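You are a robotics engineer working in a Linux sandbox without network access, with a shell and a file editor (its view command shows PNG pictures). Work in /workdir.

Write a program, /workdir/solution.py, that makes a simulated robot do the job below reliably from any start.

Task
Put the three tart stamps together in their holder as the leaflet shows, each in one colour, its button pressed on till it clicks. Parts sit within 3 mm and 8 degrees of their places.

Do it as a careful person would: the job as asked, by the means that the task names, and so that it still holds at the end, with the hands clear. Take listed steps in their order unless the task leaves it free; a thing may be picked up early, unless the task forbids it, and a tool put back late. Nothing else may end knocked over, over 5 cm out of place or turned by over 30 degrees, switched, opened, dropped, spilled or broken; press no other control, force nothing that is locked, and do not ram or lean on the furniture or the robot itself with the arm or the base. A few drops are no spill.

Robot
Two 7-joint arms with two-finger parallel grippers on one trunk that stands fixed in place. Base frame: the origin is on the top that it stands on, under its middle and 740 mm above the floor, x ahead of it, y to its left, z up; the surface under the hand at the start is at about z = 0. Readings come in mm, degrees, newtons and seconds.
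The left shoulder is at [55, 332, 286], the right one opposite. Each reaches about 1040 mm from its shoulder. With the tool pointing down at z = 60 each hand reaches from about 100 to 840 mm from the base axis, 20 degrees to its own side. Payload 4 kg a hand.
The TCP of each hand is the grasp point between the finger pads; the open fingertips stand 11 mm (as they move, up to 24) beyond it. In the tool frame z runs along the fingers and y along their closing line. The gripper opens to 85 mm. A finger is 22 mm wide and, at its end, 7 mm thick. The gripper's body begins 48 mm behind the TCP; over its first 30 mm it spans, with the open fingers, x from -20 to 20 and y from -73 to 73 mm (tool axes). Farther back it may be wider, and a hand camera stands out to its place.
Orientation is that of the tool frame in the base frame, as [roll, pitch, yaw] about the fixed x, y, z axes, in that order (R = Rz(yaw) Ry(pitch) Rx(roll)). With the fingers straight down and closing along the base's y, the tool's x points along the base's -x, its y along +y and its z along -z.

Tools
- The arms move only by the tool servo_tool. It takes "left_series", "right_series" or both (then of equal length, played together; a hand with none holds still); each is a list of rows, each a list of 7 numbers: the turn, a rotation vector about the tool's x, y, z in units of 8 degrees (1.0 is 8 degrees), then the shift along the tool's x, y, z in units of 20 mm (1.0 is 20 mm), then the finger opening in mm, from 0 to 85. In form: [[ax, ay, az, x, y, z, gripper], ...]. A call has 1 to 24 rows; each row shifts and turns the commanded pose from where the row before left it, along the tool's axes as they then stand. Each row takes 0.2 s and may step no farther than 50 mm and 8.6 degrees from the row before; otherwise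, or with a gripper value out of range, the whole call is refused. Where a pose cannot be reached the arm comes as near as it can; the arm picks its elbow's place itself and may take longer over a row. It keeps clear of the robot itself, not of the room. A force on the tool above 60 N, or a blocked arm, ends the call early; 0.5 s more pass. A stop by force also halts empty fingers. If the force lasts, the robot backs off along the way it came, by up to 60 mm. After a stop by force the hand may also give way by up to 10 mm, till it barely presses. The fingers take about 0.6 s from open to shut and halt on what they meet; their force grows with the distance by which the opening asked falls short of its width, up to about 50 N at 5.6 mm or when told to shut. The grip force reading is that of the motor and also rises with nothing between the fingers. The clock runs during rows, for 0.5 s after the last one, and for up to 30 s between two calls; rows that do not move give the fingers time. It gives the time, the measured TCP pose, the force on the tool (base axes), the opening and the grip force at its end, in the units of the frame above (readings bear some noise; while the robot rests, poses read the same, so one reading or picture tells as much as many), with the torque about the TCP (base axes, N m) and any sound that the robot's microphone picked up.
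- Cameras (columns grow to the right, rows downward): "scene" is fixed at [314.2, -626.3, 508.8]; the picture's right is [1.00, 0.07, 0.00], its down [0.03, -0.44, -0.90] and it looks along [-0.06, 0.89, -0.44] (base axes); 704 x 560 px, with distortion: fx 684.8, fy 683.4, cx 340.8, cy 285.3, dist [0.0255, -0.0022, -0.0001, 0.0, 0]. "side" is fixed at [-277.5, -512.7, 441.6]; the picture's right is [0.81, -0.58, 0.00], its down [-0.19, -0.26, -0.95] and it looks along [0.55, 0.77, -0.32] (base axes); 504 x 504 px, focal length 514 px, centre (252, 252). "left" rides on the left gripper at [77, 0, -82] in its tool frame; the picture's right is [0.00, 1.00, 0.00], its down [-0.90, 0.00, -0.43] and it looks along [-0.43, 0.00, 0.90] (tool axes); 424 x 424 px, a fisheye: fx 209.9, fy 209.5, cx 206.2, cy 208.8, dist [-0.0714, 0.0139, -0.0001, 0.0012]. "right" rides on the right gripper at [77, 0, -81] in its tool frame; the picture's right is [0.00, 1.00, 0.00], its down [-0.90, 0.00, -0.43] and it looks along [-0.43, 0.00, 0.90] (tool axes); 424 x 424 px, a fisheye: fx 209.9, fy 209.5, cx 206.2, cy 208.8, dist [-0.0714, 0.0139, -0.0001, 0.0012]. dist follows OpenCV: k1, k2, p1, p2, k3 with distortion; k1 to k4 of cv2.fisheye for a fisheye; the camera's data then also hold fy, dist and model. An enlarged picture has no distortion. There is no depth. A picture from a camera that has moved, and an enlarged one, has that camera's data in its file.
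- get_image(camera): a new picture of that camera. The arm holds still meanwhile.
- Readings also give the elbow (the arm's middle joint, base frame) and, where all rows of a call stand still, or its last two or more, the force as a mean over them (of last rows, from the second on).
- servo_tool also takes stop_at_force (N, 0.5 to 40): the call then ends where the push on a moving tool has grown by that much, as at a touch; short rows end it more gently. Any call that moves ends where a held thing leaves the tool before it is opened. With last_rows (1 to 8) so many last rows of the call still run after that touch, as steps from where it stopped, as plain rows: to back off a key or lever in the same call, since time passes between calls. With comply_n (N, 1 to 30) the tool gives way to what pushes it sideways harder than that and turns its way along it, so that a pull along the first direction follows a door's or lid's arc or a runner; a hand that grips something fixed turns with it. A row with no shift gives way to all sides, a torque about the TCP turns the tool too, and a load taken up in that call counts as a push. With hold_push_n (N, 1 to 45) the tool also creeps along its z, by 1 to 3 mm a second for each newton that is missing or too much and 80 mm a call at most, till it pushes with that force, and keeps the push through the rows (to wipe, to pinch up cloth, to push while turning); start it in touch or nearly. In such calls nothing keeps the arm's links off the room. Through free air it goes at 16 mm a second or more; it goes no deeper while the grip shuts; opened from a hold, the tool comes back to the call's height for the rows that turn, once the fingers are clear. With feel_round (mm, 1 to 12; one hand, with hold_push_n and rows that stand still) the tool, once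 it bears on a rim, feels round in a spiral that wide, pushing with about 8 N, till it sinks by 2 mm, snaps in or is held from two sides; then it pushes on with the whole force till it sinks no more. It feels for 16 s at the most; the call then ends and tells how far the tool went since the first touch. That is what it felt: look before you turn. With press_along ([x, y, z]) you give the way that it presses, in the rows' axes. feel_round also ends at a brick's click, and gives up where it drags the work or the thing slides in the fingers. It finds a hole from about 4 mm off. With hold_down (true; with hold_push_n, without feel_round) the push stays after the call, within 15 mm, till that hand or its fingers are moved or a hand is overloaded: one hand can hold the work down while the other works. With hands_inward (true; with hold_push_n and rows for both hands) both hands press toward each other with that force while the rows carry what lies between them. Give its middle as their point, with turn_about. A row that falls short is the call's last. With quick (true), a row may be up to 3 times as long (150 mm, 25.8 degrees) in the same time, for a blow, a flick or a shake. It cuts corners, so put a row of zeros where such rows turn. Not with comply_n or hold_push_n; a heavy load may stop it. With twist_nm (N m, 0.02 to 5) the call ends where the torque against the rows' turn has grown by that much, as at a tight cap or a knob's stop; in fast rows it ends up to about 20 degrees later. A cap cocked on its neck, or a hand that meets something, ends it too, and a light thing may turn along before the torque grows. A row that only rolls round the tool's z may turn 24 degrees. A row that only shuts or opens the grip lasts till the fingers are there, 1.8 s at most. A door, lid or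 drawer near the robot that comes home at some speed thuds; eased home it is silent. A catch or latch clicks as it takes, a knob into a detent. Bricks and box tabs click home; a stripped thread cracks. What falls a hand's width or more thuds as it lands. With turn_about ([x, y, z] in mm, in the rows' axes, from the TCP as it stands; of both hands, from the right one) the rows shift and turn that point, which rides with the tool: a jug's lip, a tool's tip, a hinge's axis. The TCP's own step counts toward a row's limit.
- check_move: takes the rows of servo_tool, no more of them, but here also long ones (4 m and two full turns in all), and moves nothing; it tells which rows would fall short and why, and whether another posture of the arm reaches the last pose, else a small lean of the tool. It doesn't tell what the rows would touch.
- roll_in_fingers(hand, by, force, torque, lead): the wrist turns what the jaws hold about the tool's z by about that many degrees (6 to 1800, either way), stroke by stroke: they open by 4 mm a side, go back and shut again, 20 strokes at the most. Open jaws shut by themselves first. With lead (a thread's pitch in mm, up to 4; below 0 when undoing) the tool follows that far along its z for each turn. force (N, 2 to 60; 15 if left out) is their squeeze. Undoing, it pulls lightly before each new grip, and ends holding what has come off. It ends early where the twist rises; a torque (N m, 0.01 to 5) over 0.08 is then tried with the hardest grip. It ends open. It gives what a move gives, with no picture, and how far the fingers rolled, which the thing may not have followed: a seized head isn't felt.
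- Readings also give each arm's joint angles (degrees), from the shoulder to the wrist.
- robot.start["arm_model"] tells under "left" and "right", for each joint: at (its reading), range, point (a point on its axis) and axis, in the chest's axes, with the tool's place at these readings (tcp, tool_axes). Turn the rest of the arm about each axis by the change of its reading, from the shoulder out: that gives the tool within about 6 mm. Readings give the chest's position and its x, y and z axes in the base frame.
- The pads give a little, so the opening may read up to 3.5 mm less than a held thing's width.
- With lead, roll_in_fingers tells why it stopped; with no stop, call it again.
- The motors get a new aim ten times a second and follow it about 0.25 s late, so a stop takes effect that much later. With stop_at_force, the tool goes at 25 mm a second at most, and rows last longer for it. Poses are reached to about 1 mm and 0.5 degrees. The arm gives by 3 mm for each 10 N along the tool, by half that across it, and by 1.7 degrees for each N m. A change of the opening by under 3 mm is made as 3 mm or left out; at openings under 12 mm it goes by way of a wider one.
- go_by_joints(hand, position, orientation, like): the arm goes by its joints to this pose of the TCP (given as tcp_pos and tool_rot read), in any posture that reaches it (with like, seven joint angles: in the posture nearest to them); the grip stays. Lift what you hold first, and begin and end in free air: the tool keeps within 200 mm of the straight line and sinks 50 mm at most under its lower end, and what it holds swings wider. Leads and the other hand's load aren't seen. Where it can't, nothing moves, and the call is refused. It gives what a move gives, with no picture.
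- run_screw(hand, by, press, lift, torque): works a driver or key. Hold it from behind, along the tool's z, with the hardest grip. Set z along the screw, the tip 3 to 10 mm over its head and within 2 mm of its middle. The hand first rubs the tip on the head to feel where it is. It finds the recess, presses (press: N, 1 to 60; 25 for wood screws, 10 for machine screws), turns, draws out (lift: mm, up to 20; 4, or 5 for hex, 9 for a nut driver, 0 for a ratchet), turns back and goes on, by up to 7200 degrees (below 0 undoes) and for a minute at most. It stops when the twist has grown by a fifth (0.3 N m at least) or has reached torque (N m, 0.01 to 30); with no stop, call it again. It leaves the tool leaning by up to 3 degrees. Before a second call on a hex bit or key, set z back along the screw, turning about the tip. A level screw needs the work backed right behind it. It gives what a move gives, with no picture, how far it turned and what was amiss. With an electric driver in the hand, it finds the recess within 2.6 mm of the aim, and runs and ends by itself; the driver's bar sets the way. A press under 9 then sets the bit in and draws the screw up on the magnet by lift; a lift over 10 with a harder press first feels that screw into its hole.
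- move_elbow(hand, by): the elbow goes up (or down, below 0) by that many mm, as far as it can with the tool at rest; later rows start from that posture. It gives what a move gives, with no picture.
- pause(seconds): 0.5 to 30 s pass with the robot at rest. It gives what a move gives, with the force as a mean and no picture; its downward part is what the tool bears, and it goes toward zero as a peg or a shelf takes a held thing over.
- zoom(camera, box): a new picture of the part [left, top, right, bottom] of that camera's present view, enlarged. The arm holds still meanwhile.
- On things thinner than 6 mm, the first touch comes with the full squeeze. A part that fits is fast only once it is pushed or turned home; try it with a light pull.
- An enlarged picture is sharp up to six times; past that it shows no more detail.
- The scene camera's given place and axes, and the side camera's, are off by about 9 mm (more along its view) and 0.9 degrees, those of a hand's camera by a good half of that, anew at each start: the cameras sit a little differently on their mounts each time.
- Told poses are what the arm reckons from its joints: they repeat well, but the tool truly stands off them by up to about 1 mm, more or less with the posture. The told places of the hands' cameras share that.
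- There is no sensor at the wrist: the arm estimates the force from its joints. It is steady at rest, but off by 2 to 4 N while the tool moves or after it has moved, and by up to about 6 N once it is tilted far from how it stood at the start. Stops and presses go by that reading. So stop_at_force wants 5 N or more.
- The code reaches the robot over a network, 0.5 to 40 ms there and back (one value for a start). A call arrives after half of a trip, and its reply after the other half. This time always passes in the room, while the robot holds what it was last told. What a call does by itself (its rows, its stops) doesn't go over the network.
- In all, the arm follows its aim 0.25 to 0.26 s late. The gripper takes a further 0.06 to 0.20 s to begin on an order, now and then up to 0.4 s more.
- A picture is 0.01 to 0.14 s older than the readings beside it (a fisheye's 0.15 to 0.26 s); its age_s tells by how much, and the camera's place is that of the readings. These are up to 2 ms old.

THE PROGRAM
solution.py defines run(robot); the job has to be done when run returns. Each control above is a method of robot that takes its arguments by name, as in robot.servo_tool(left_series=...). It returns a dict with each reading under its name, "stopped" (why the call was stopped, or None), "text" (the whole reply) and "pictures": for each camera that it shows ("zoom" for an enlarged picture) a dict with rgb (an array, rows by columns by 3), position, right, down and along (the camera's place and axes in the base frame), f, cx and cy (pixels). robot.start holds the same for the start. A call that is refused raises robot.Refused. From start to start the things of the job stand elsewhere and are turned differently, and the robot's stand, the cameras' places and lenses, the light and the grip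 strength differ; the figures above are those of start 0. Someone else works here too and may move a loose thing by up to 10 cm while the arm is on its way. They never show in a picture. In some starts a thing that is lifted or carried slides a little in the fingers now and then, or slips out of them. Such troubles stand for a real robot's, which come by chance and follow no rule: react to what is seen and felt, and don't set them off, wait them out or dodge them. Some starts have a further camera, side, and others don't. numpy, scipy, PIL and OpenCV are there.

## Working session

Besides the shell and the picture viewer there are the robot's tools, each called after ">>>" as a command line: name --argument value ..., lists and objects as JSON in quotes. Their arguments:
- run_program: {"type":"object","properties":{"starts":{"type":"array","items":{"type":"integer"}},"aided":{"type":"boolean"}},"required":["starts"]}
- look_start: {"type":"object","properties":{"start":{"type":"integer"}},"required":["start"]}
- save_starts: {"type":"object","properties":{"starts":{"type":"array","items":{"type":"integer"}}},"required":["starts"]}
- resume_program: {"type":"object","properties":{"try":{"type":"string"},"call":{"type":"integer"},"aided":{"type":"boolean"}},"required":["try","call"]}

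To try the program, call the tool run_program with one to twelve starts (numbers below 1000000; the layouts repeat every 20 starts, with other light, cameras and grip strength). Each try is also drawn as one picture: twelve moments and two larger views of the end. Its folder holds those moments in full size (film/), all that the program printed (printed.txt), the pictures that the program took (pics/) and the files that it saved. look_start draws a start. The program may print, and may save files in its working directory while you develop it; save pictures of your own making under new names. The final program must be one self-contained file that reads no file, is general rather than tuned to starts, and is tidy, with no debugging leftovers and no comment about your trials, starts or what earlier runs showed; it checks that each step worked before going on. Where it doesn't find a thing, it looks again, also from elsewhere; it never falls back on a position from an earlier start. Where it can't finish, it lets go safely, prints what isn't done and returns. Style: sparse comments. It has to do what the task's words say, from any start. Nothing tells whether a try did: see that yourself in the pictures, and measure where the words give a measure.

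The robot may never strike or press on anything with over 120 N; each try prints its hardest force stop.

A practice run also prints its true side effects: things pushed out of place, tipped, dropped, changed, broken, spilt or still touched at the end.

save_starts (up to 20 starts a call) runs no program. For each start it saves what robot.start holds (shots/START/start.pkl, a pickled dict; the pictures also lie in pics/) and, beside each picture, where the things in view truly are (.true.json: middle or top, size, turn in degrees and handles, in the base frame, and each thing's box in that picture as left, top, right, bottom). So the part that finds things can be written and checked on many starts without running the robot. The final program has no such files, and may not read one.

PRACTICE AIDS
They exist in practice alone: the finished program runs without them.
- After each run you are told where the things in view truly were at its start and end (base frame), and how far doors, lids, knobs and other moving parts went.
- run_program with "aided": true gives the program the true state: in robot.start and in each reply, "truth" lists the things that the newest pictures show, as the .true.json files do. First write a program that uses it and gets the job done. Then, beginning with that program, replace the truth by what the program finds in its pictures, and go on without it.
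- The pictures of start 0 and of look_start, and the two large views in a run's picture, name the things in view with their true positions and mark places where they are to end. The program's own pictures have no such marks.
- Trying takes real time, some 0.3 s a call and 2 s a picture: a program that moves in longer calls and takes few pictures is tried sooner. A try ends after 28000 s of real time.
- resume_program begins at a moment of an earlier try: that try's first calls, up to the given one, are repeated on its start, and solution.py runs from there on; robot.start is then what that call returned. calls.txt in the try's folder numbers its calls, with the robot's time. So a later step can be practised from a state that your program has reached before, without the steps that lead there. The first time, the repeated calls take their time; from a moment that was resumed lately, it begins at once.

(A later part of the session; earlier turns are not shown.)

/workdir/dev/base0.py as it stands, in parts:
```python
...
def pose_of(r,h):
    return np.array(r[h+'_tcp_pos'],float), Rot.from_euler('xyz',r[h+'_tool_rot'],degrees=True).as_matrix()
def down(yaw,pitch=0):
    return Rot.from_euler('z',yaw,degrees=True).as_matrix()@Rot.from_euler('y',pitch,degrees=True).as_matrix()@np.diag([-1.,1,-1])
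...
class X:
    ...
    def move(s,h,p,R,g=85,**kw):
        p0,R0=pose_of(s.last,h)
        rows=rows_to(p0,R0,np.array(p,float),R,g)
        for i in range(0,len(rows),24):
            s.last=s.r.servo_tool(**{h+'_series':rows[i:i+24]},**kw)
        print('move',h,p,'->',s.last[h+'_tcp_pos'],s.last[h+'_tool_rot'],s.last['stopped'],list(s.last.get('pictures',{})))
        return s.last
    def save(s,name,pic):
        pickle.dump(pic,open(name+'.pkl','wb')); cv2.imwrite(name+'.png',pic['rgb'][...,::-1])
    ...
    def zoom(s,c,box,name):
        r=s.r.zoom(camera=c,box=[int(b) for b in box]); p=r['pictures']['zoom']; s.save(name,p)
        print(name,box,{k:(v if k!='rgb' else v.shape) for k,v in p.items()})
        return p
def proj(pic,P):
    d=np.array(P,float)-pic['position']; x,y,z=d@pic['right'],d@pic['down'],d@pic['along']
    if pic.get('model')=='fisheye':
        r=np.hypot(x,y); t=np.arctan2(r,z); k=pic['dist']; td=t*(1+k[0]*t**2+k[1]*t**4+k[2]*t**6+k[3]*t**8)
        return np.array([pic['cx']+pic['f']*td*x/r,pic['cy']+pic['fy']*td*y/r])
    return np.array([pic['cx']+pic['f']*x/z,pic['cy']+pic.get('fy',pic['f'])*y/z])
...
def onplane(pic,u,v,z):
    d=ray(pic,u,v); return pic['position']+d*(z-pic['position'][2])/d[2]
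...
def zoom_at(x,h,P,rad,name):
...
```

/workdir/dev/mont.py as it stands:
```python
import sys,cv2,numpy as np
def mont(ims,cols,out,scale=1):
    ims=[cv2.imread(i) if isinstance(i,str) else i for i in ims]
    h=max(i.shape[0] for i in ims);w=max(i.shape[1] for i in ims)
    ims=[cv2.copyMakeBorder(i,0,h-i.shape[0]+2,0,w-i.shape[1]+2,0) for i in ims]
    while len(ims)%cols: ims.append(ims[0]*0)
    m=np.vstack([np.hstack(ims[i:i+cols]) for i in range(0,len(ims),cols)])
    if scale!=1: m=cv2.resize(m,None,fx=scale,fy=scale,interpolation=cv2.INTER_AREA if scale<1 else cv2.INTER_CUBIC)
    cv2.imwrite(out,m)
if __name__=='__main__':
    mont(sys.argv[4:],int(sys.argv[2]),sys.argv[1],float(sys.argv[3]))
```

```bash
cd /workdir; cat > dev/meas.py <<'E'
import numpy as np, cv2, pickle, sys
from scipy.spatial.transform import Rotation as Rot
from scipy.optimize import least_squares
from scipy.ndimage import map_coordinates, gaussian_filter1d
np.set_printoptions(precision=2,suppress=True,linewidth=170)
def ring(n,a,z,c=(0,0)):
    if n==0: t=np.arange(48)*np.pi/24; r=a
    else: t=(np.arange(n)+.5)*2*np.pi/n; r=a/np.cos(np.pi/n)
    return np.c_[c[0]+r*np.cos(t),c[1]+r*np.sin(t),np.full(len(t),z)]
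def cam(p,e):
    A=np.c_[p['right'],p['down'],p['along']]; A=Rot.from_matrix(A).as_matrix()
    return p['position']+A@e[:3], A@Rot.from_rotvec(np.radians(e[3:6])).as_matrix()
def pr(p,e,P):
    c,A=cam(p,e); d=(P-c)@A
    return d[:,:2]/d[:,2:]*p['f']+[p['cx'],p['cy']]
def place(P,x,y,yaw,z=0): return Rot.from_euler('z',yaw,degrees=True).apply(P)+[x,y,z]
def hull_samples(uv,step=4):
    idx=cv2.convexHull(uv.astype(np.float32),returnPoints=False).ravel()
    a,b=idx,np.roll(idx,-1); L=np.linalg.norm(uv[b]-uv[a],axis=1); cum=np.r_[0,np.cumsum(L)]
    s=np.arange(1,cum[-1],step); k=np.searchsorted(cum,s)-1; t=(s-cum[k])/L[k]
    d=(uv[b]-uv[a])[k]/L[k,None]; n=np.c_[d[:,1],-d[:,0]]
    return a[k],b[k],t,n,uv[idx]
def find(img,uv,n,reach):
    s=np.arange(-reach-2,reach+2.01,.5); tg=np.c_[-n[:,1],n[:,0]]
    prof=0
    for o in(-1.5,0,1.5):
        q=uv[:,None]+n[:,None]*s[None,:,None]+o*tg[:,None]
        prof=prof+np.stack([map_coordinates(img[...,c],[q[...,1],q[...,0]],order=1,mode='nearest') for c in range(img.shape[2])],-1)/3
    g=np.linalg.norm(gaussian_filter1d(prof,1.5,axis=1,order=1),axis=2)[:,4:-4]; s=s[4:-4]
    k=np.clip((g*np.exp(-.5*(s/reach/1.2)**2)).argmax(1),1,len(s)-2); i=np.arange(len(k))
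    a,b,c=g[i,k-1],g[i,k],g[i,k+1]; d=np.clip(.5*(a-c)/np.minimum(a-2*b+c,-1e-9),-1,1)
    return s[k]+.5*d,b
def fit(model,x0,views,feat,reaches=(14,8,4,2.5,2),prior=None,out=None):
    """model(x,i)->(e,[solids])"""
    x=np.array(x0,float); F=[feat(v['rgb']) for v in views]
    for reach in reaches:
        obs=[]
        for i,v in enumerate(views):
            e,S=model(x,i); H=[hull_samples(pr(v,e,s)) for s in S]
            for j,(a,b,t,n,poly) in enumerate(H):
                P=S[j][a]*(1-t[:,None])+S[j][b]*t[:,None]; uv=pr(v,e,P)
                ok=(uv>4).all(1)&(uv<np.array(v['rgb'].shape[1::-1])-5).all(1)
                for k,h in enumerate(H):
                    if k!=j: ok&=np.array([cv2.pointPolygonTest(h[4].astype(np.float32),tuple(map(float,q)),True)<-2 for q in uv])
                if not ok.any(): continue
                a,b,t,n,uv=a[ok],b[ok],t[ok],n[ok],uv[ok]
                d,w=find(F[i],uv,n,reach); obs.append((i,j,a,b,t,n,uv+n*d[:,None]))
        def res(x):
            M=[model(x,i) for i in range(len(views))]; r=[]
            for i,j,a,b,t,n,q in obs:
                e,S=M[i]; P=S[j][a]*(1-t[:,None])+S[j][b]*t[:,None]
                r.append(((pr(views[i],e,P)-q)*n).sum(1))
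            if prior: r.append(prior(x))
            return np.concatenate(r)
        sol=least_squares(res,x,loss='cauchy',f_scale=max(.4,reach/5),max_nfev=15); x=sol.x
        print(reach,'med %.2f'%np.median(abs(sol.fun)),x[:24])
    if out:
        from mont import mont
        ims=[]
        for i,v in enumerate(views):
            im=cv2.resize(v['rgb'][...,::-1],None,fx=2,fy=2); e,S=model(x,i)
            for s in S: cv2.polylines(im,[np.round((hull_samples(pr(v,e,s))[4]*2+.5)*16).astype(np.int32)],True,(255,0,0),1,cv2.LINE_AA,4)
            for o in obs:
                if o[0]==i:
                    for q in o[6]: cv2.circle(im,tuple(np.round(q*2+.5).astype(int).tolist()),1,(0,0,255),-1)
            ims.append(im)
        mont(ims[:6],3,out,.75)
    return x
def L(n,run='004_start0'): return pickle.load(open(f'runs/{run}/{n}.pkl','rb'))
def blue(rgb): return np.sqrt(rgb[...,2:].astype(np.float32))
def chroma(rgb):
    l=np.log(cv2.GaussianBlur(rgb.astype(np.float32),(0,0),.7)+8); return np.dstack([(l[...,0]-l[...,1])*2,l[...,1]-l[...,2],l.mean(2)*.25])
E
cat > tmp/m1.py <<'E'
import sys; sys.path.insert(0,'dev')
from meas import *
from base0 import onplane
names=['H0','H1','H2','H3','H4','H5','H2_0','H2_1','H2_2','H3_1','H3_0','H3_2','H4_0','H4_1','H4_2']
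V=[L(n) for n in names]
# rough init from the white frames
def cents(v):
    m=(v['rgb'][...,2]>140)&(v['rgb'][...,0].astype(int)-v['rgb'][...,2]<45)
    n,l,st,c=cv2.connectedComponentsWithStats(m.astype(np.uint8))
    o=[]
    for k in range(1,n):
        if st[k,4]>1200:
            M=cv2.moments(cv2.convexHull(cv2.findNonZero((l==k).astype(np.uint8)))); uv=np.array([M['m10'],M['m01']])/M['m00']
            o.append((onplane(v,*uv,16)[1],uv))
    return [u for _,u in sorted(o,key=lambda a:a[0])]
C=[cents(v) for v in V[:6]]; print([len(c) for c in C])
def r0(x):
    P=place(np.array([[0,-x[9],0],[0,0,0],[0,x[9],0]]),*x[6:9],x[10])
    return np.concatenate([(pr(v,x[:6],P)-c).ravel() for v,c in zip(V,C) if len(c)==3]+[x[:6]*.1,[(x[10]-16)*1]])
s=least_squares(r0,[0,0,0,0,0,0,250,137,0,68,16]); print(s.x,np.abs(s.fun).mean())
def model(x,i):
    p,z,h=x[9:12]; S=[np.r_[ring(n,a,z,(0,k*p)),ring(n,a,z-h,(0,k*p))] for k,n,a in((-1,6,x[12]),(0,4,x[13]),(1,0,x[14]))]
    k=int(names[i][1]); e=x[:6].copy(); 
    return e,[place(s,*x[6:9])+x[15+3*k:18+3*k] for s in S]
def ch(rgb):
    l=np.log(rgb.astype(np.float32)+8); return np.dstack([l[...,0]-l[...,2],l[...,2]*.5])
x=fit(model,[*s.x,4,25,25,25]+[0]*18,V,ch,prior=lambda x:np.r_[x[15:]*3,(x[10]-16)*.5],out='tmp/a.png')
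print(x[15:].reshape(-1,3)); np.save('tmp/cal0.npy',x)
E
python3 tmp/m1.py
```

```text
[3, 3, 3, 3, 3, 3]
[ -31.98  -43.31  154.95   35.26   22.51  210.23  253.21  137.12 -221.74   37.64   -0.52] 17.996911464729358
14 med 6.06 [ -34.75  -35.11  144.25   35.97   20.21  208.45  254.11  136.96 -219.87   37.4    12.33    2.01   25.16   25.25   25.14    0.63   -0.2     0.28   -2.14   -0.45    0.36
   -1.25    1.11   -1.35]
8 med 3.37 [ -36.72  -35.53  149.36   36.3    19.13  207.78  253.58  136.05 -219.14   37.01    7.65    1.21   25.08   25.16   25.05    0.81   -0.02   -0.24   -0.64   -0.15    0.9
   -0.05    2.97   -1.77]
4 med 1.83 [ -35.9   -39.4   152.21   35.44   19.5   208.67  253.52  135.77 -220.08   37.67    2.34    1.17   25.58   25.68   25.53    0.03    0.     -2.66   -0.96   -0.1     0.2
   -0.03    3.29   -3.08]
2.5 med 1.22 [ -36.04  -39.5   152.42   35.43   19.37  208.49  253.42  135.74 -219.83   37.68    1.98    1.29   25.6    25.66   25.47    0.01    0.07   -2.71   -0.98   -0.09    0.31
   -0.01    3.29   -3.14]
2 med 1.08 [ -35.42  -40.35  152.58   34.99   19.53  208.8   253.36  135.79 -220.13   37.85    1.08    1.24   25.8    25.82   25.61    0.01    0.09   -3.38   -1.22   -0.13   -0.02
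   -0.01    3.11   -3.46]
[[ 0.01  0.09 -3.38]
 [-1.22 -0.13 -0.02]
 [-0.01  3.11 -3.46]
 [ 1.76  0.06  0.02]
 [ 0.01 -0.14 -3.45]
 [-0.    1.37  0.02]]
```

View /workdir/tmp/a.png

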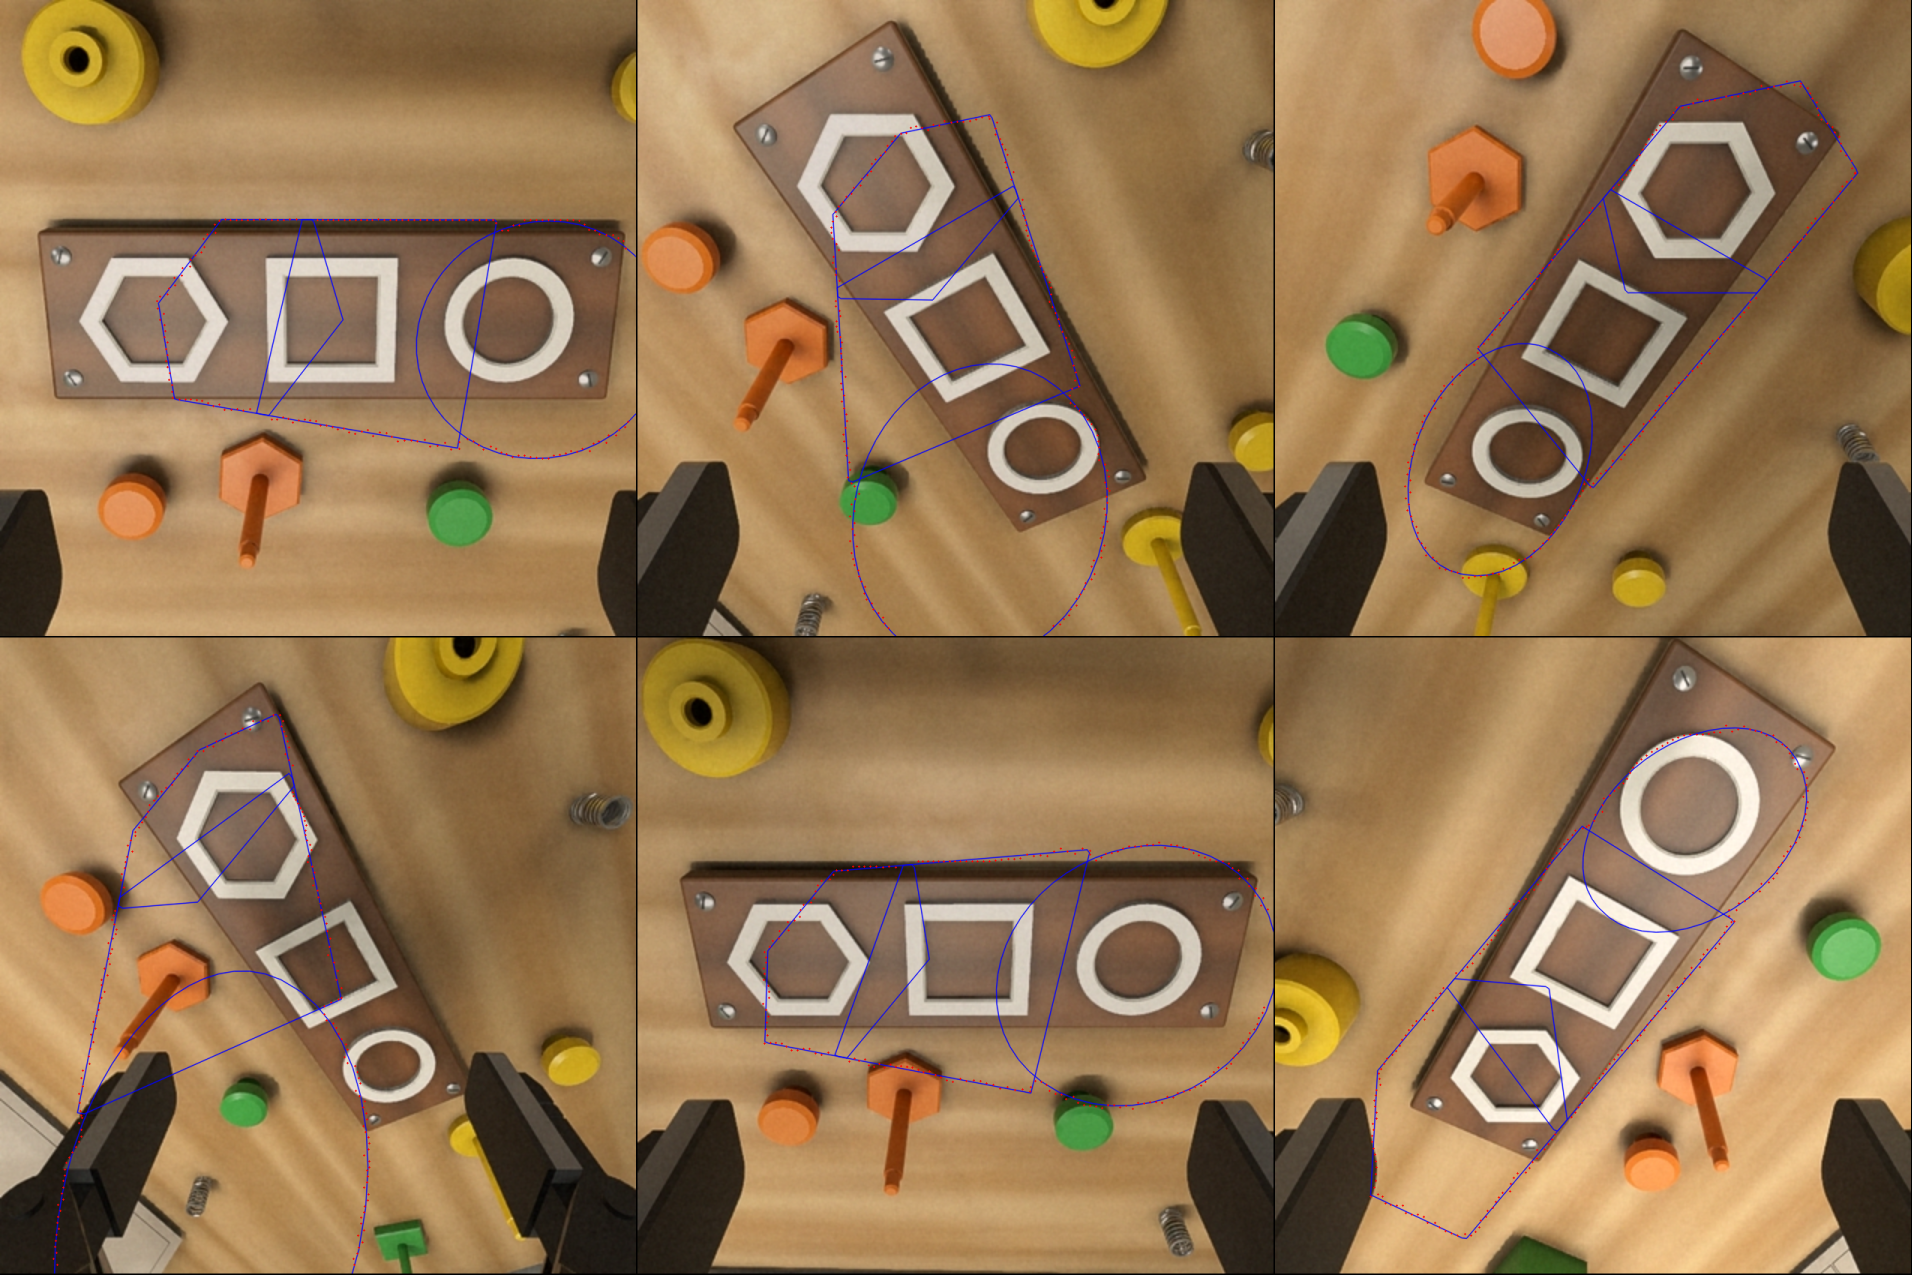

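```bash
cd /workdir; python3 - <<'E'
s=open('tmp/m1.py').read()
s=s.replace("m=(v['rgb'][...,2]>140)&(v['rgb'][...,0].astype(int)-v['rgb'][...,2]<45)","m=(v['rgb'][...,2]>130)&(v['rgb'][...,0].astype(int)-v['rgb'][...,2]<45)")
s=s.replace("print([len(c) for c in C])","print([[onplane(v,*u,16) for u in c] for v,c in zip(V,C)])")
s=s.replace("least_squares(r0,[0,0,0,0,0,0,250,137,0,68,16])","least_squares(r0,[0.1,0.1,0.1,0.1,0.1,0.1,250,137,0.1,68,16],loss='soft_l1')")
s=s.replace("if st[k,4]>1200:","if st[k,4]>1200 and st[k,4]<.7*st[k,2]*st[k,3] and st[k,0]>0:")
open('tmp/m1.py','w').write(s)
E
python3 tmp/m1.py
```

```text
[[array([250.99,  67.51,  16.  ]), array([251.  , 140.73,  16.  ]), array([251.3 , 214.08,  16.  ])], [array([248.93,  68.23,  16.  ]), array([249.01, 141.71,  16.  ]), array([249.44, 215.56,  16.  ])], [array([247.76,  67.67,  16.  ]), array([248.09, 141.15,  16.  ]), array([247.87, 215.17,  16.  ])], [array([249.39,  67.43,  16.  ]), array([249.52, 141.81,  16.  ])], [array([251.06,  67.13,  16.  ]), array([251.  , 140.82,  16.  ]), array([251.48, 214.53,  16.  ])], [array([250.49,  65.19,  16.  ]), array([250.5 , 139.15,  16.  ]), array([250.93, 212.44,  16.  ])]]
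[ -0.73   0.21   2.28   0.38   0.     0.26 249.3  140.05  -0.42  72.66  16.  ] 0.18033409617796747
14 med 0.50 [ -0.3   -6.21   5.78  -0.64  -0.08   0.75 249.14 140.06  -0.87  71.98  15.39   3.38  25.88  25.91  26.18   0.09   0.02  -0.06  -0.28   0.01   0.26   0.31   0.1   -0.15]
8 med 0.32 [ -0.87  -5.16   5.29  -0.44   0.04   0.45 249.19 140.07  -0.55  71.95  15.8    3.7   25.93  25.99  26.15   0.04   0.07   0.05  -0.26   0.     0.06   0.18   0.05  -0.25]
4 med 0.19 [ -0.76  -3.97   4.9   -0.24   0.02   0.32 249.24 140.1   -0.44  71.88  16.23   3.92  25.97  26.    26.07  -0.03   0.01   0.06  -0.22  -0.02  -0.11   0.11  -0.02  -0.12]
2.5 med 0.16 [ -0.66  -3.4    4.19  -0.17  -0.01   0.24 249.27 140.11  -0.35  71.95  16.69   3.99  26.04  26.05  26.07  -0.11  -0.02   0.02  -0.19   0.01  -0.3    0.1   -0.06  -0.02]
2 med 0.15 [ -0.63  -3.39   3.46  -0.17  -0.02   0.24 249.27 140.11  -0.36  72.15  16.7    4.    26.11  26.12  26.14  -0.13  -0.02  -0.    -0.19   0.02  -0.31   0.1   -0.05   0.01]
[[-0.13 -0.02 -0.  ]
 [-0.19  0.02 -0.31]
 [ 0.1  -0.05  0.01]
 [ 0.07  0.07  0.33]
 [ 0.03  0.08  0.11]
 [-0.02 -0.12 -0.08]]
```

View /workdir/tmp/a.png

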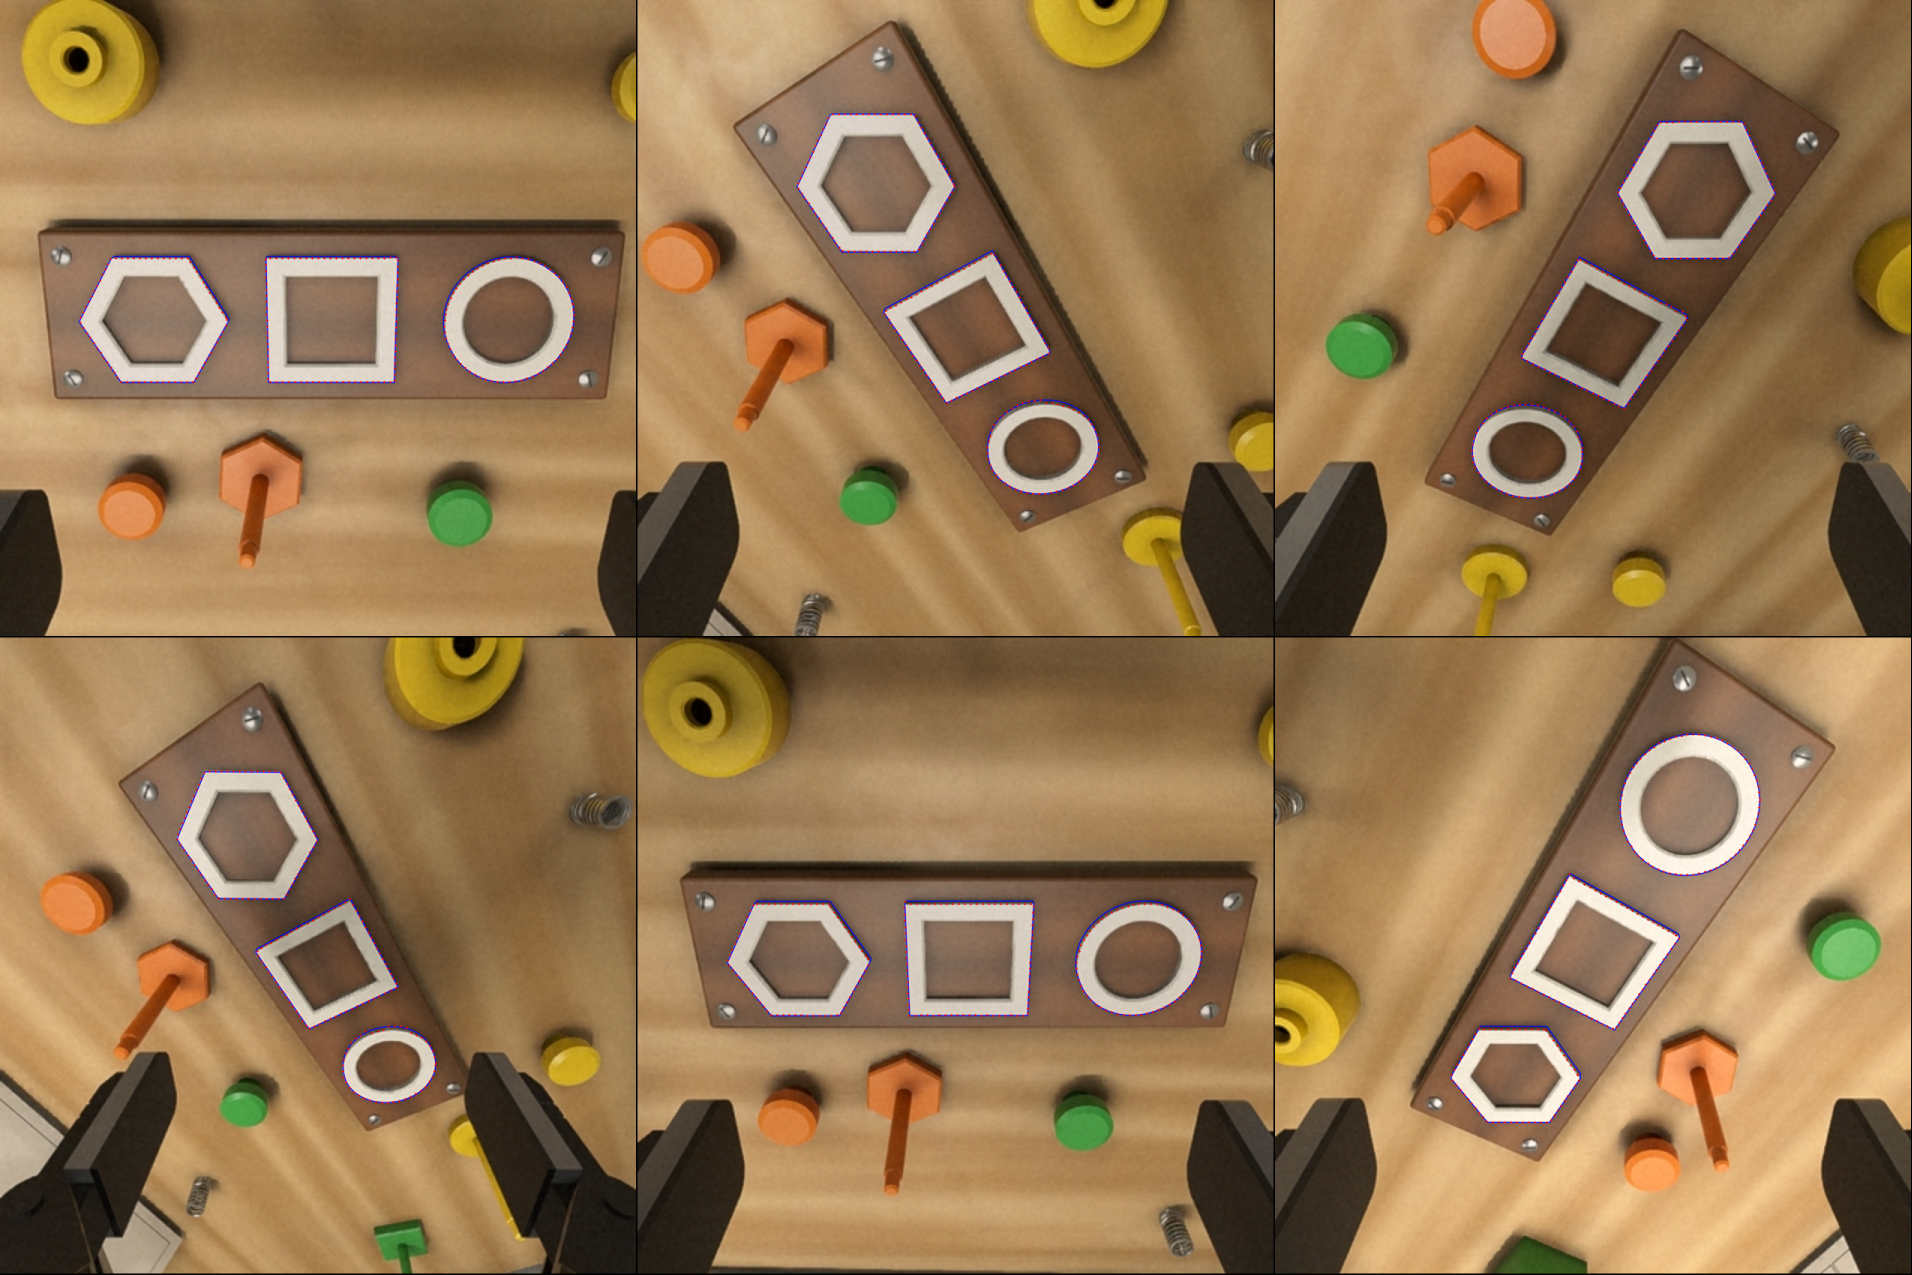

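```bash
cd /workdir; python3 - <<'E'
s=open('dev/meas.py').read()
s=s.replace("""        sol=least_squares(res,x,loss='cauchy',f_scale=max(.4,reach/5),max_nfev=15); x=sol.x
        print(reach,'med %.2f'%np.median(abs(sol.fun)),x[:24])""","""        for _ in range(2):
            r=res(x); J=np.stack([(res(x+d)-r)/1e-3 for d in np.eye(len(x))*1e-3],1); n=len(prior(x)) if prior else 0; dx=np.zeros(len(x))
            for _ in range(8):
                w=1/(1+((r+J@dx)/max(.4,reach/5))**2); w[len(w)-n:]=1
                dx=-np.linalg.solve(J.T@(J*w[:,None])+1e-4*np.eye(len(x)),J.T@(w*r))
            x=x+dx
        print(reach,'med %.2f'%np.median(abs(res(x))),x[:24])""")
open('dev/meas.py','w').write(s)
E
cat > tmp/m2.py <<'E'
import sys; sys.path.insert(0,'dev')
from meas import *
from base0 import onplane
def solids(spec): return [np.concatenate([ring(n,a,z) for a,z in rs]) for n,rs in spec]
def plunger(n,a,t,c,rs,zs,rt,ct,H=69): return solids([(n,[(a,0),(a,t-c),(a-c,t)]),(0,[(rs,t),(rs,zs)]),(0,[(rt,zs),(rt,H-ct),(rt-ct,H)])])
def shell(n,a,h,c,rb=9,H=34): return solids([(n,[(a,0),(a,h-c),(a-c,h)]),(0,[(rb,h),(rb,H)])])
def button(rn,zn,r,z1,r2,H): return solids([(0,[(rn,0),(rn,zn)]),(0,[(r,zn),(r,z1),(r2,H)])])
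R2='002_start0'
def sc(name,fn,x0,init,prior=lambda x:x[:0]):
    v=L(name,R2); p=onplane(v,*init[:2],0)
    print('##',name)
    def model(x,i): return np.zeros(6),[place(s,*x[:3]) for s in fn(x[3:])]
    return fit(model,[p[0],p[1],init[2]]+x0,[v],chroma,reaches=(12,8,5,3,2,2),prior=lambda x:np.r_[(x[3:]-x0)*.3,(x[2]-init[2])*.1],out=f'tmp/f_{name}.png')
sc('ypl',lambda x:plunger(0,*x),[17.5,7,.8,3.8,60,3,1.2,69],(379,393,0))
sc('opl',lambda x:plunger(6,*x),[18,7,.8,3.8,60,3,1.2,69],(330,420,176-30)) if 0 else None
sc('obu',lambda x:button(*x),[8,10,13.5,18.5,11,20.5],(382,340,0))
sc('gsh',lambda x:shell(4,*x),[21.5,27,1.2,9,34],(386,371,-92))
E
python3 tmp/m2.py; python3 dev/mont.py tmp/a.png 1 1 tmp/f_ypl.png; python3 -c "
import cv2,numpy as np
cv2.imwrite('tmp/a.png',np.hstack([cv2.imread(f'tmp/f_{n}.png')[50:750,250:900] for n in ('ypl','obu','gsh')]))"
```

```text
## ypl
12 med 0.22 [234.43 293.5   -8.46  17.58   7.42   0.8    3.69  58.32   2.76   1.76  64.8 ]
8 med 0.27 [234.44 293.6   -7.59  17.44   7.45   0.98   3.67  60.69   2.72  -0.2   63.74]
5 med 0.24 [234.45 293.55 -12.04  17.45   7.44   0.86   3.67  59.2    4.68   2.11  65.16]
3 med 0.24 [234.45 293.55 -10.37  17.41   7.45   0.89   3.67  58.4    3.75   1.28  64.26]
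2 med 0.23 [234.46 293.32  -5.32  17.32   7.59   0.75   3.68  60.     3.15   1.83  65.03]
2 med 0.23 [234.44 293.52  -0.07  17.46   7.41   0.81   3.68  60.     2.86   1.67  64.73]
## obu
12 med 0.27 [342.5   45.79  -1.94   8.    10.27  13.73  18.89  10.95  20.92]
8 med 0.24 [342.5   45.78  -2.12   7.99  10.28  13.75  18.87  11.39  20.65]
5 med 0.22 [342.51  45.83  -1.5    8.02  10.23  13.75  18.84  11.03  20.88]
3 med 0.20 [342.51  45.8   -0.57   7.99  10.22  13.77  18.85  11.23  20.8 ]
2 med 0.17 [342.5   45.82  -1.49   8.    10.17  13.77  18.85  11.4   20.67]
2 med 0.17 [342.5   45.86  -2.39   8.03  10.17  13.78  18.82  11.31  20.69]
## gsh
12 med 0.18 [337.3  -68.99 -91.92  21.47  26.9    1.84   9.    34.  ]
8 med 0.16 [337.3  -68.99 -91.91  21.47  26.79   1.71   9.    34.  ]
5 med 0.16 [337.3  -69.   -91.9   21.47  26.8    1.72   9.    34.  ]
3 med 0.15 [337.3  -69.   -91.89  21.46  26.82   1.73   9.    34.  ]
2 med 0.13 [337.31 -69.01 -91.87  21.46  26.8    1.69   9.    34.  ]
2 med 0.13 [337.31 -69.01 -91.87  21.46  26.81   1.69   9.    34.  ]
```

View /workdir/tmp/a.png

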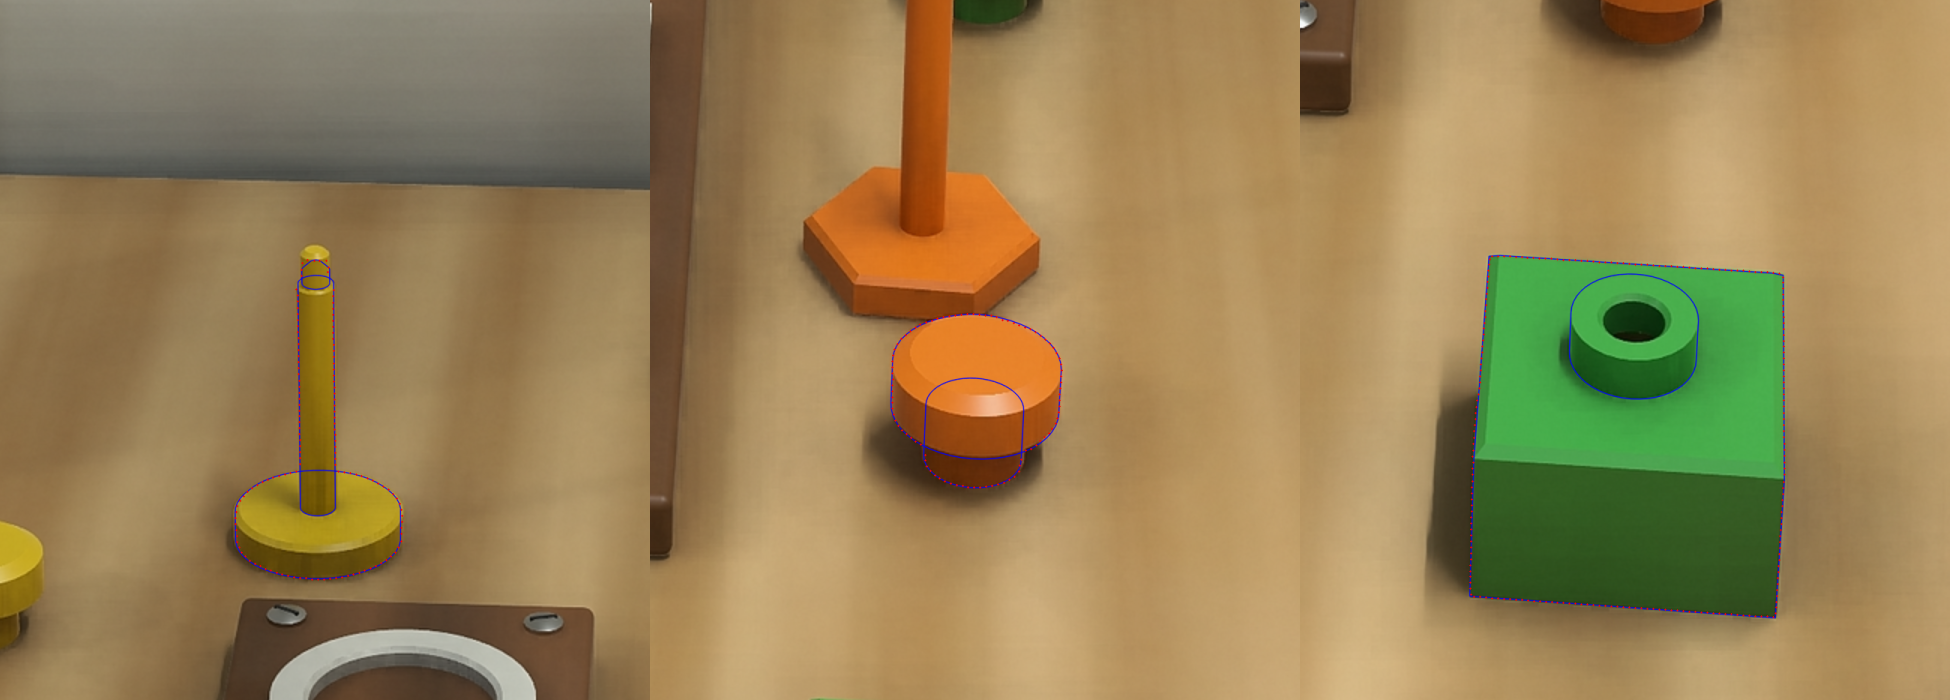

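```bash
cd /workdir; cat > tmp/m3.py <<'E'
import sys; sys.path.insert(0,'dev')
from meas import *
exec(open('tmp/m2.py').read().split("R2=")[0].split("from base0 import onplane")[1])
HN=['H0','H1','H2','H3','H4','H5','H2_0','H2_1','H2_2','H3_1','H3_0','H3_2','H4_0','H4_1','H4_2']
PN=['opl0','opl1','obu0','obu1','gsh0','gsh1','osh0','osh1','ysh0','ysh1']
names=PN+HN; V=[L(n) for n in names]
c=np.load('tmp/cal0.npy')
P={'e':list(c[:6]),'H':[249.3,140.1,-.3,72,16.5,4,26],'opl':[326,109,176-30,18,7.4,.9,3.7,59,3,1.2],'obu':[335,53,0,13.6,10.1,18.6,11.2],'gsh':[330,-63,-92,21.5,27,1.3],'osh':[402,-106,-37-30,21.5,27,1.3],'ysh':[151,51,0,21,27,1.3],'d':[0]*(3*16)}
sl={};x0=[]
for k,v in P.items(): sl[k]=slice(len(x0),len(x0)+len(v)); x0+=list(v)
x0=np.array(x0,float)
def model(x,i):
    n=names[i]; d=x[sl['d']].reshape(-1,3)[i if i<10 else 10+int(n[1])]
    if n[0]=='H':
        q=x[sl['H']]; p,z,h,a=q[3:]; S=[np.r_[ring(m,a,z,(0,k*p)),ring(m,a,z-h,(0,k*p))] for k,m in((-1,6),(0,4),(1,0))]
    else:
        q=x[sl[n[:3]]]
        S=plunger(6,*q[3:]) if 'pl' in n else button(8,q[4],q[3],q[5],q[6],20.5) if 'bu' in n else shell({'g':4,'o':6,'y':0}[n[0]],*q[3:])
    return x[:6],[place(s,*q[:3])+d for s in S]
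def ft(rgb):
    return chroma(rgb)
w=np.full(len(x0),.3); w[sl['d']]=3; w[:6]=0.05
import os
def run(views,out): return fit(model,x0,V,ft,reaches=(16,10,6,3,2,2),prior=lambda x:(x-x0)*w,out=out)
x=run(V,'tmp/a.png')
for k in sl: print(k,x[sl[k]] if k!='d' else x[sl[k]].reshape(-1,3).T)
np.save('tmp/cal1.npy',x)
E
python3 tmp/m3.py | tail -12
```

```text
2 med 0.18 [ -2.25  -4.04   4.17  -0.18   0.31  -0.45 249.22 140.04   0.4   72.33  15.48   4.01  26.24 327.23 108.58 146.07  17.95   7.03   1.27   3.94  59.05   2.94   2.46 334.41]
2 med 0.18 [ -2.35  -3.99   4.23  -0.18   0.33  -0.51 249.23 140.04   0.47  72.29  15.58   4.    26.22 327.12 108.33 146.15  17.89   7.53   0.77   3.88  59.89   2.93   1.79 334.43]
e [-2.35 -3.99  4.23 -0.18  0.33 -0.51]
H [249.23 140.04   0.47  72.29  15.58   4.    26.22]
opl [327.12 108.33 146.15  17.89   7.53   0.77   3.88  59.89   2.93   1.79]
obu [334.43  53.06   0.2   14.06   9.54  17.95  11.2 ]
gsh [329.12 -63.38 -91.42  21.63  26.78   1.52]
osh [ 401.49 -106.09  -66.48   21.66   26.81    1.49]
ysh [151.16  50.8   -0.19  21.57  26.75   1.55]
d [[ 1.35 -1.34  0.07 -0.08 -0.44  0.43  0.28 -0.29 -0.12  0.12 -0.21 -0.23  0.13  0.46  0.08 -0.24]
 [-0.15  0.14  0.02 -0.02  0.17 -0.17 -0.07  0.07 -0.07  0.07  0.17 -0.04  0.13 -0.14  0.01 -0.13]
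 [ 0.42  0.06  0.28 -0.29 -0.14 -0.11 -0.28  0.13  0.09 -0.1   0.04 -0.05 -0.22  0.22 -0.08  0.08]]
```

View /workdir/tmp/a.png

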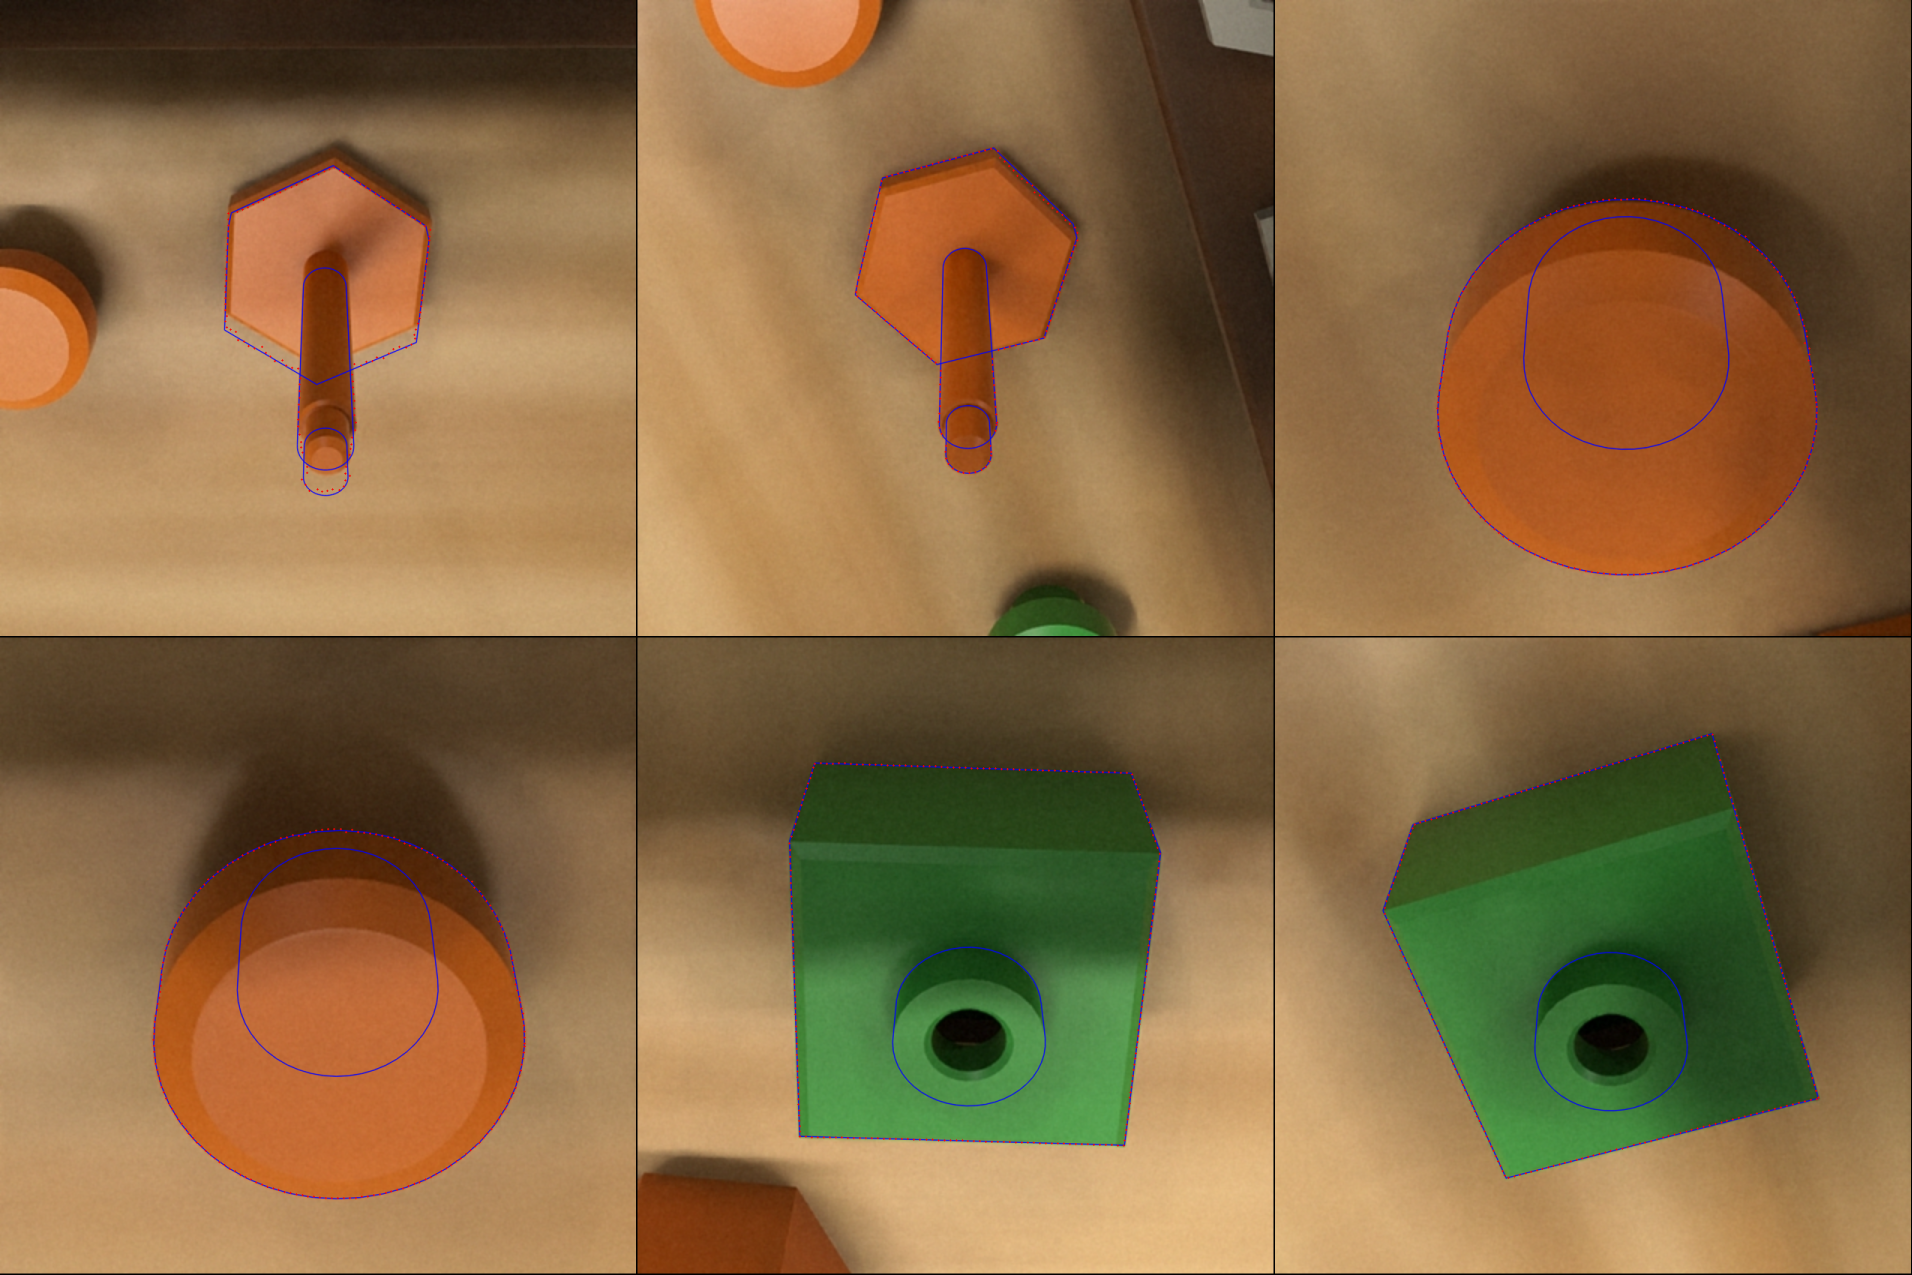

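```bash
cd /workdir; cat dev/base0.py > solution.py; cat >> solution.py <<'E'
def run(robot):
    x=X(robot)
    sp=robot.start['pictures']['scene']
    def settle(h,g=85): x.last=robot.servo_tool(**{h+'_series':[[0,0,0,0,0,0,g]]*4})
    def chk(h,p,R):
        p0,R0=pose_of(x.last,h)
        rv=np.degrees(Rot.from_matrix(R0.T@R).as_rotvec())
        r=robot.check_move(**{h+'_series':[[*map(float,rv/8),*map(float,R0.T@(np.array(p)-p0)/20),85]]})
        print('CHECK',p,r)
    chk('right',[300,100,100],down(-90))
    chk('right',[300,600,100],down(-90))
    chk('right',[60,0,40],down(-90))
    chk('right',[86,-3,35],down(-90))
    chk('right',[110,-3,35],down(-90))
    chk('right',[220,300,200],down(-90))
    chk('right',[300,100,100],down(170))
    chk('left',[120,330,40],down(0))
    x.move('right',[330,-150,330],down(-90))
    x.move('right',[250,-150,250],down(-179)); 
    for i,(p,yaw,pitch) in enumerate([([230,-120,200],-240,-35),([230,120,200],-180,30),([150,-180,200],-270,30),([300,0,200],-180,45)]):
        pass
    x.move('right',[330,-150,330],down(-90))
    x.move('right',[330,-150,330],down(0))
    x.move('right',[260,-120,200],down(-25,35)); settle('right'); zoom_at(x,'right',np.array([0,0,80.]),150,'mast0')
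    x.move('right',[260,60,220],down(15,35)); settle('right'); zoom_at(x,'right',np.array([0,0,80.]),150,'mast1'); zoom_at(x,'right',np.array([60,330,120.]),200,'lbase')
    x.move('right',[140,-130,260],down(-60,10)); settle('right'); zoom_at(x,'right',np.array([0,0,80.]),150,'mast2')
    x.move('right',[330,-150,330],down(-60))
    x.move('right',[480,-330,380],down(-90))
    x.move('left',[330,250,300],down(60))
    P=np.array([330,150,170.])
    d=P+[0,0,90]-sp['position']; d/=np.linalg.norm(d)
    z=np.array([0,0,-1.]); z-=d*(z@d); z/=np.linalg.norm(z)
    for k,R in enumerate([np.c_[np.cross(d,z),d,z],np.c_[-d,np.cross(z,-d),z]]):
        x.move('left',P,R)
        for g in ((85,) if k==0 else (85,52,36,20,8)):
            settle('left',g)
            u,v=proj(sp,P-z*90); q=x.zoom('scene',[u-150,max(0,v-130),u+150,v+120],f'g{k}_{g}'); q['tcp']=pose_of(x.last,'left'); x.save(f'g{k}_{g}',q)
    x.move('left',[330,250,300],down(60))
    print(robot.move_elbow(hand='left',by=100)['text'])
E
```

```text
(no output)
```

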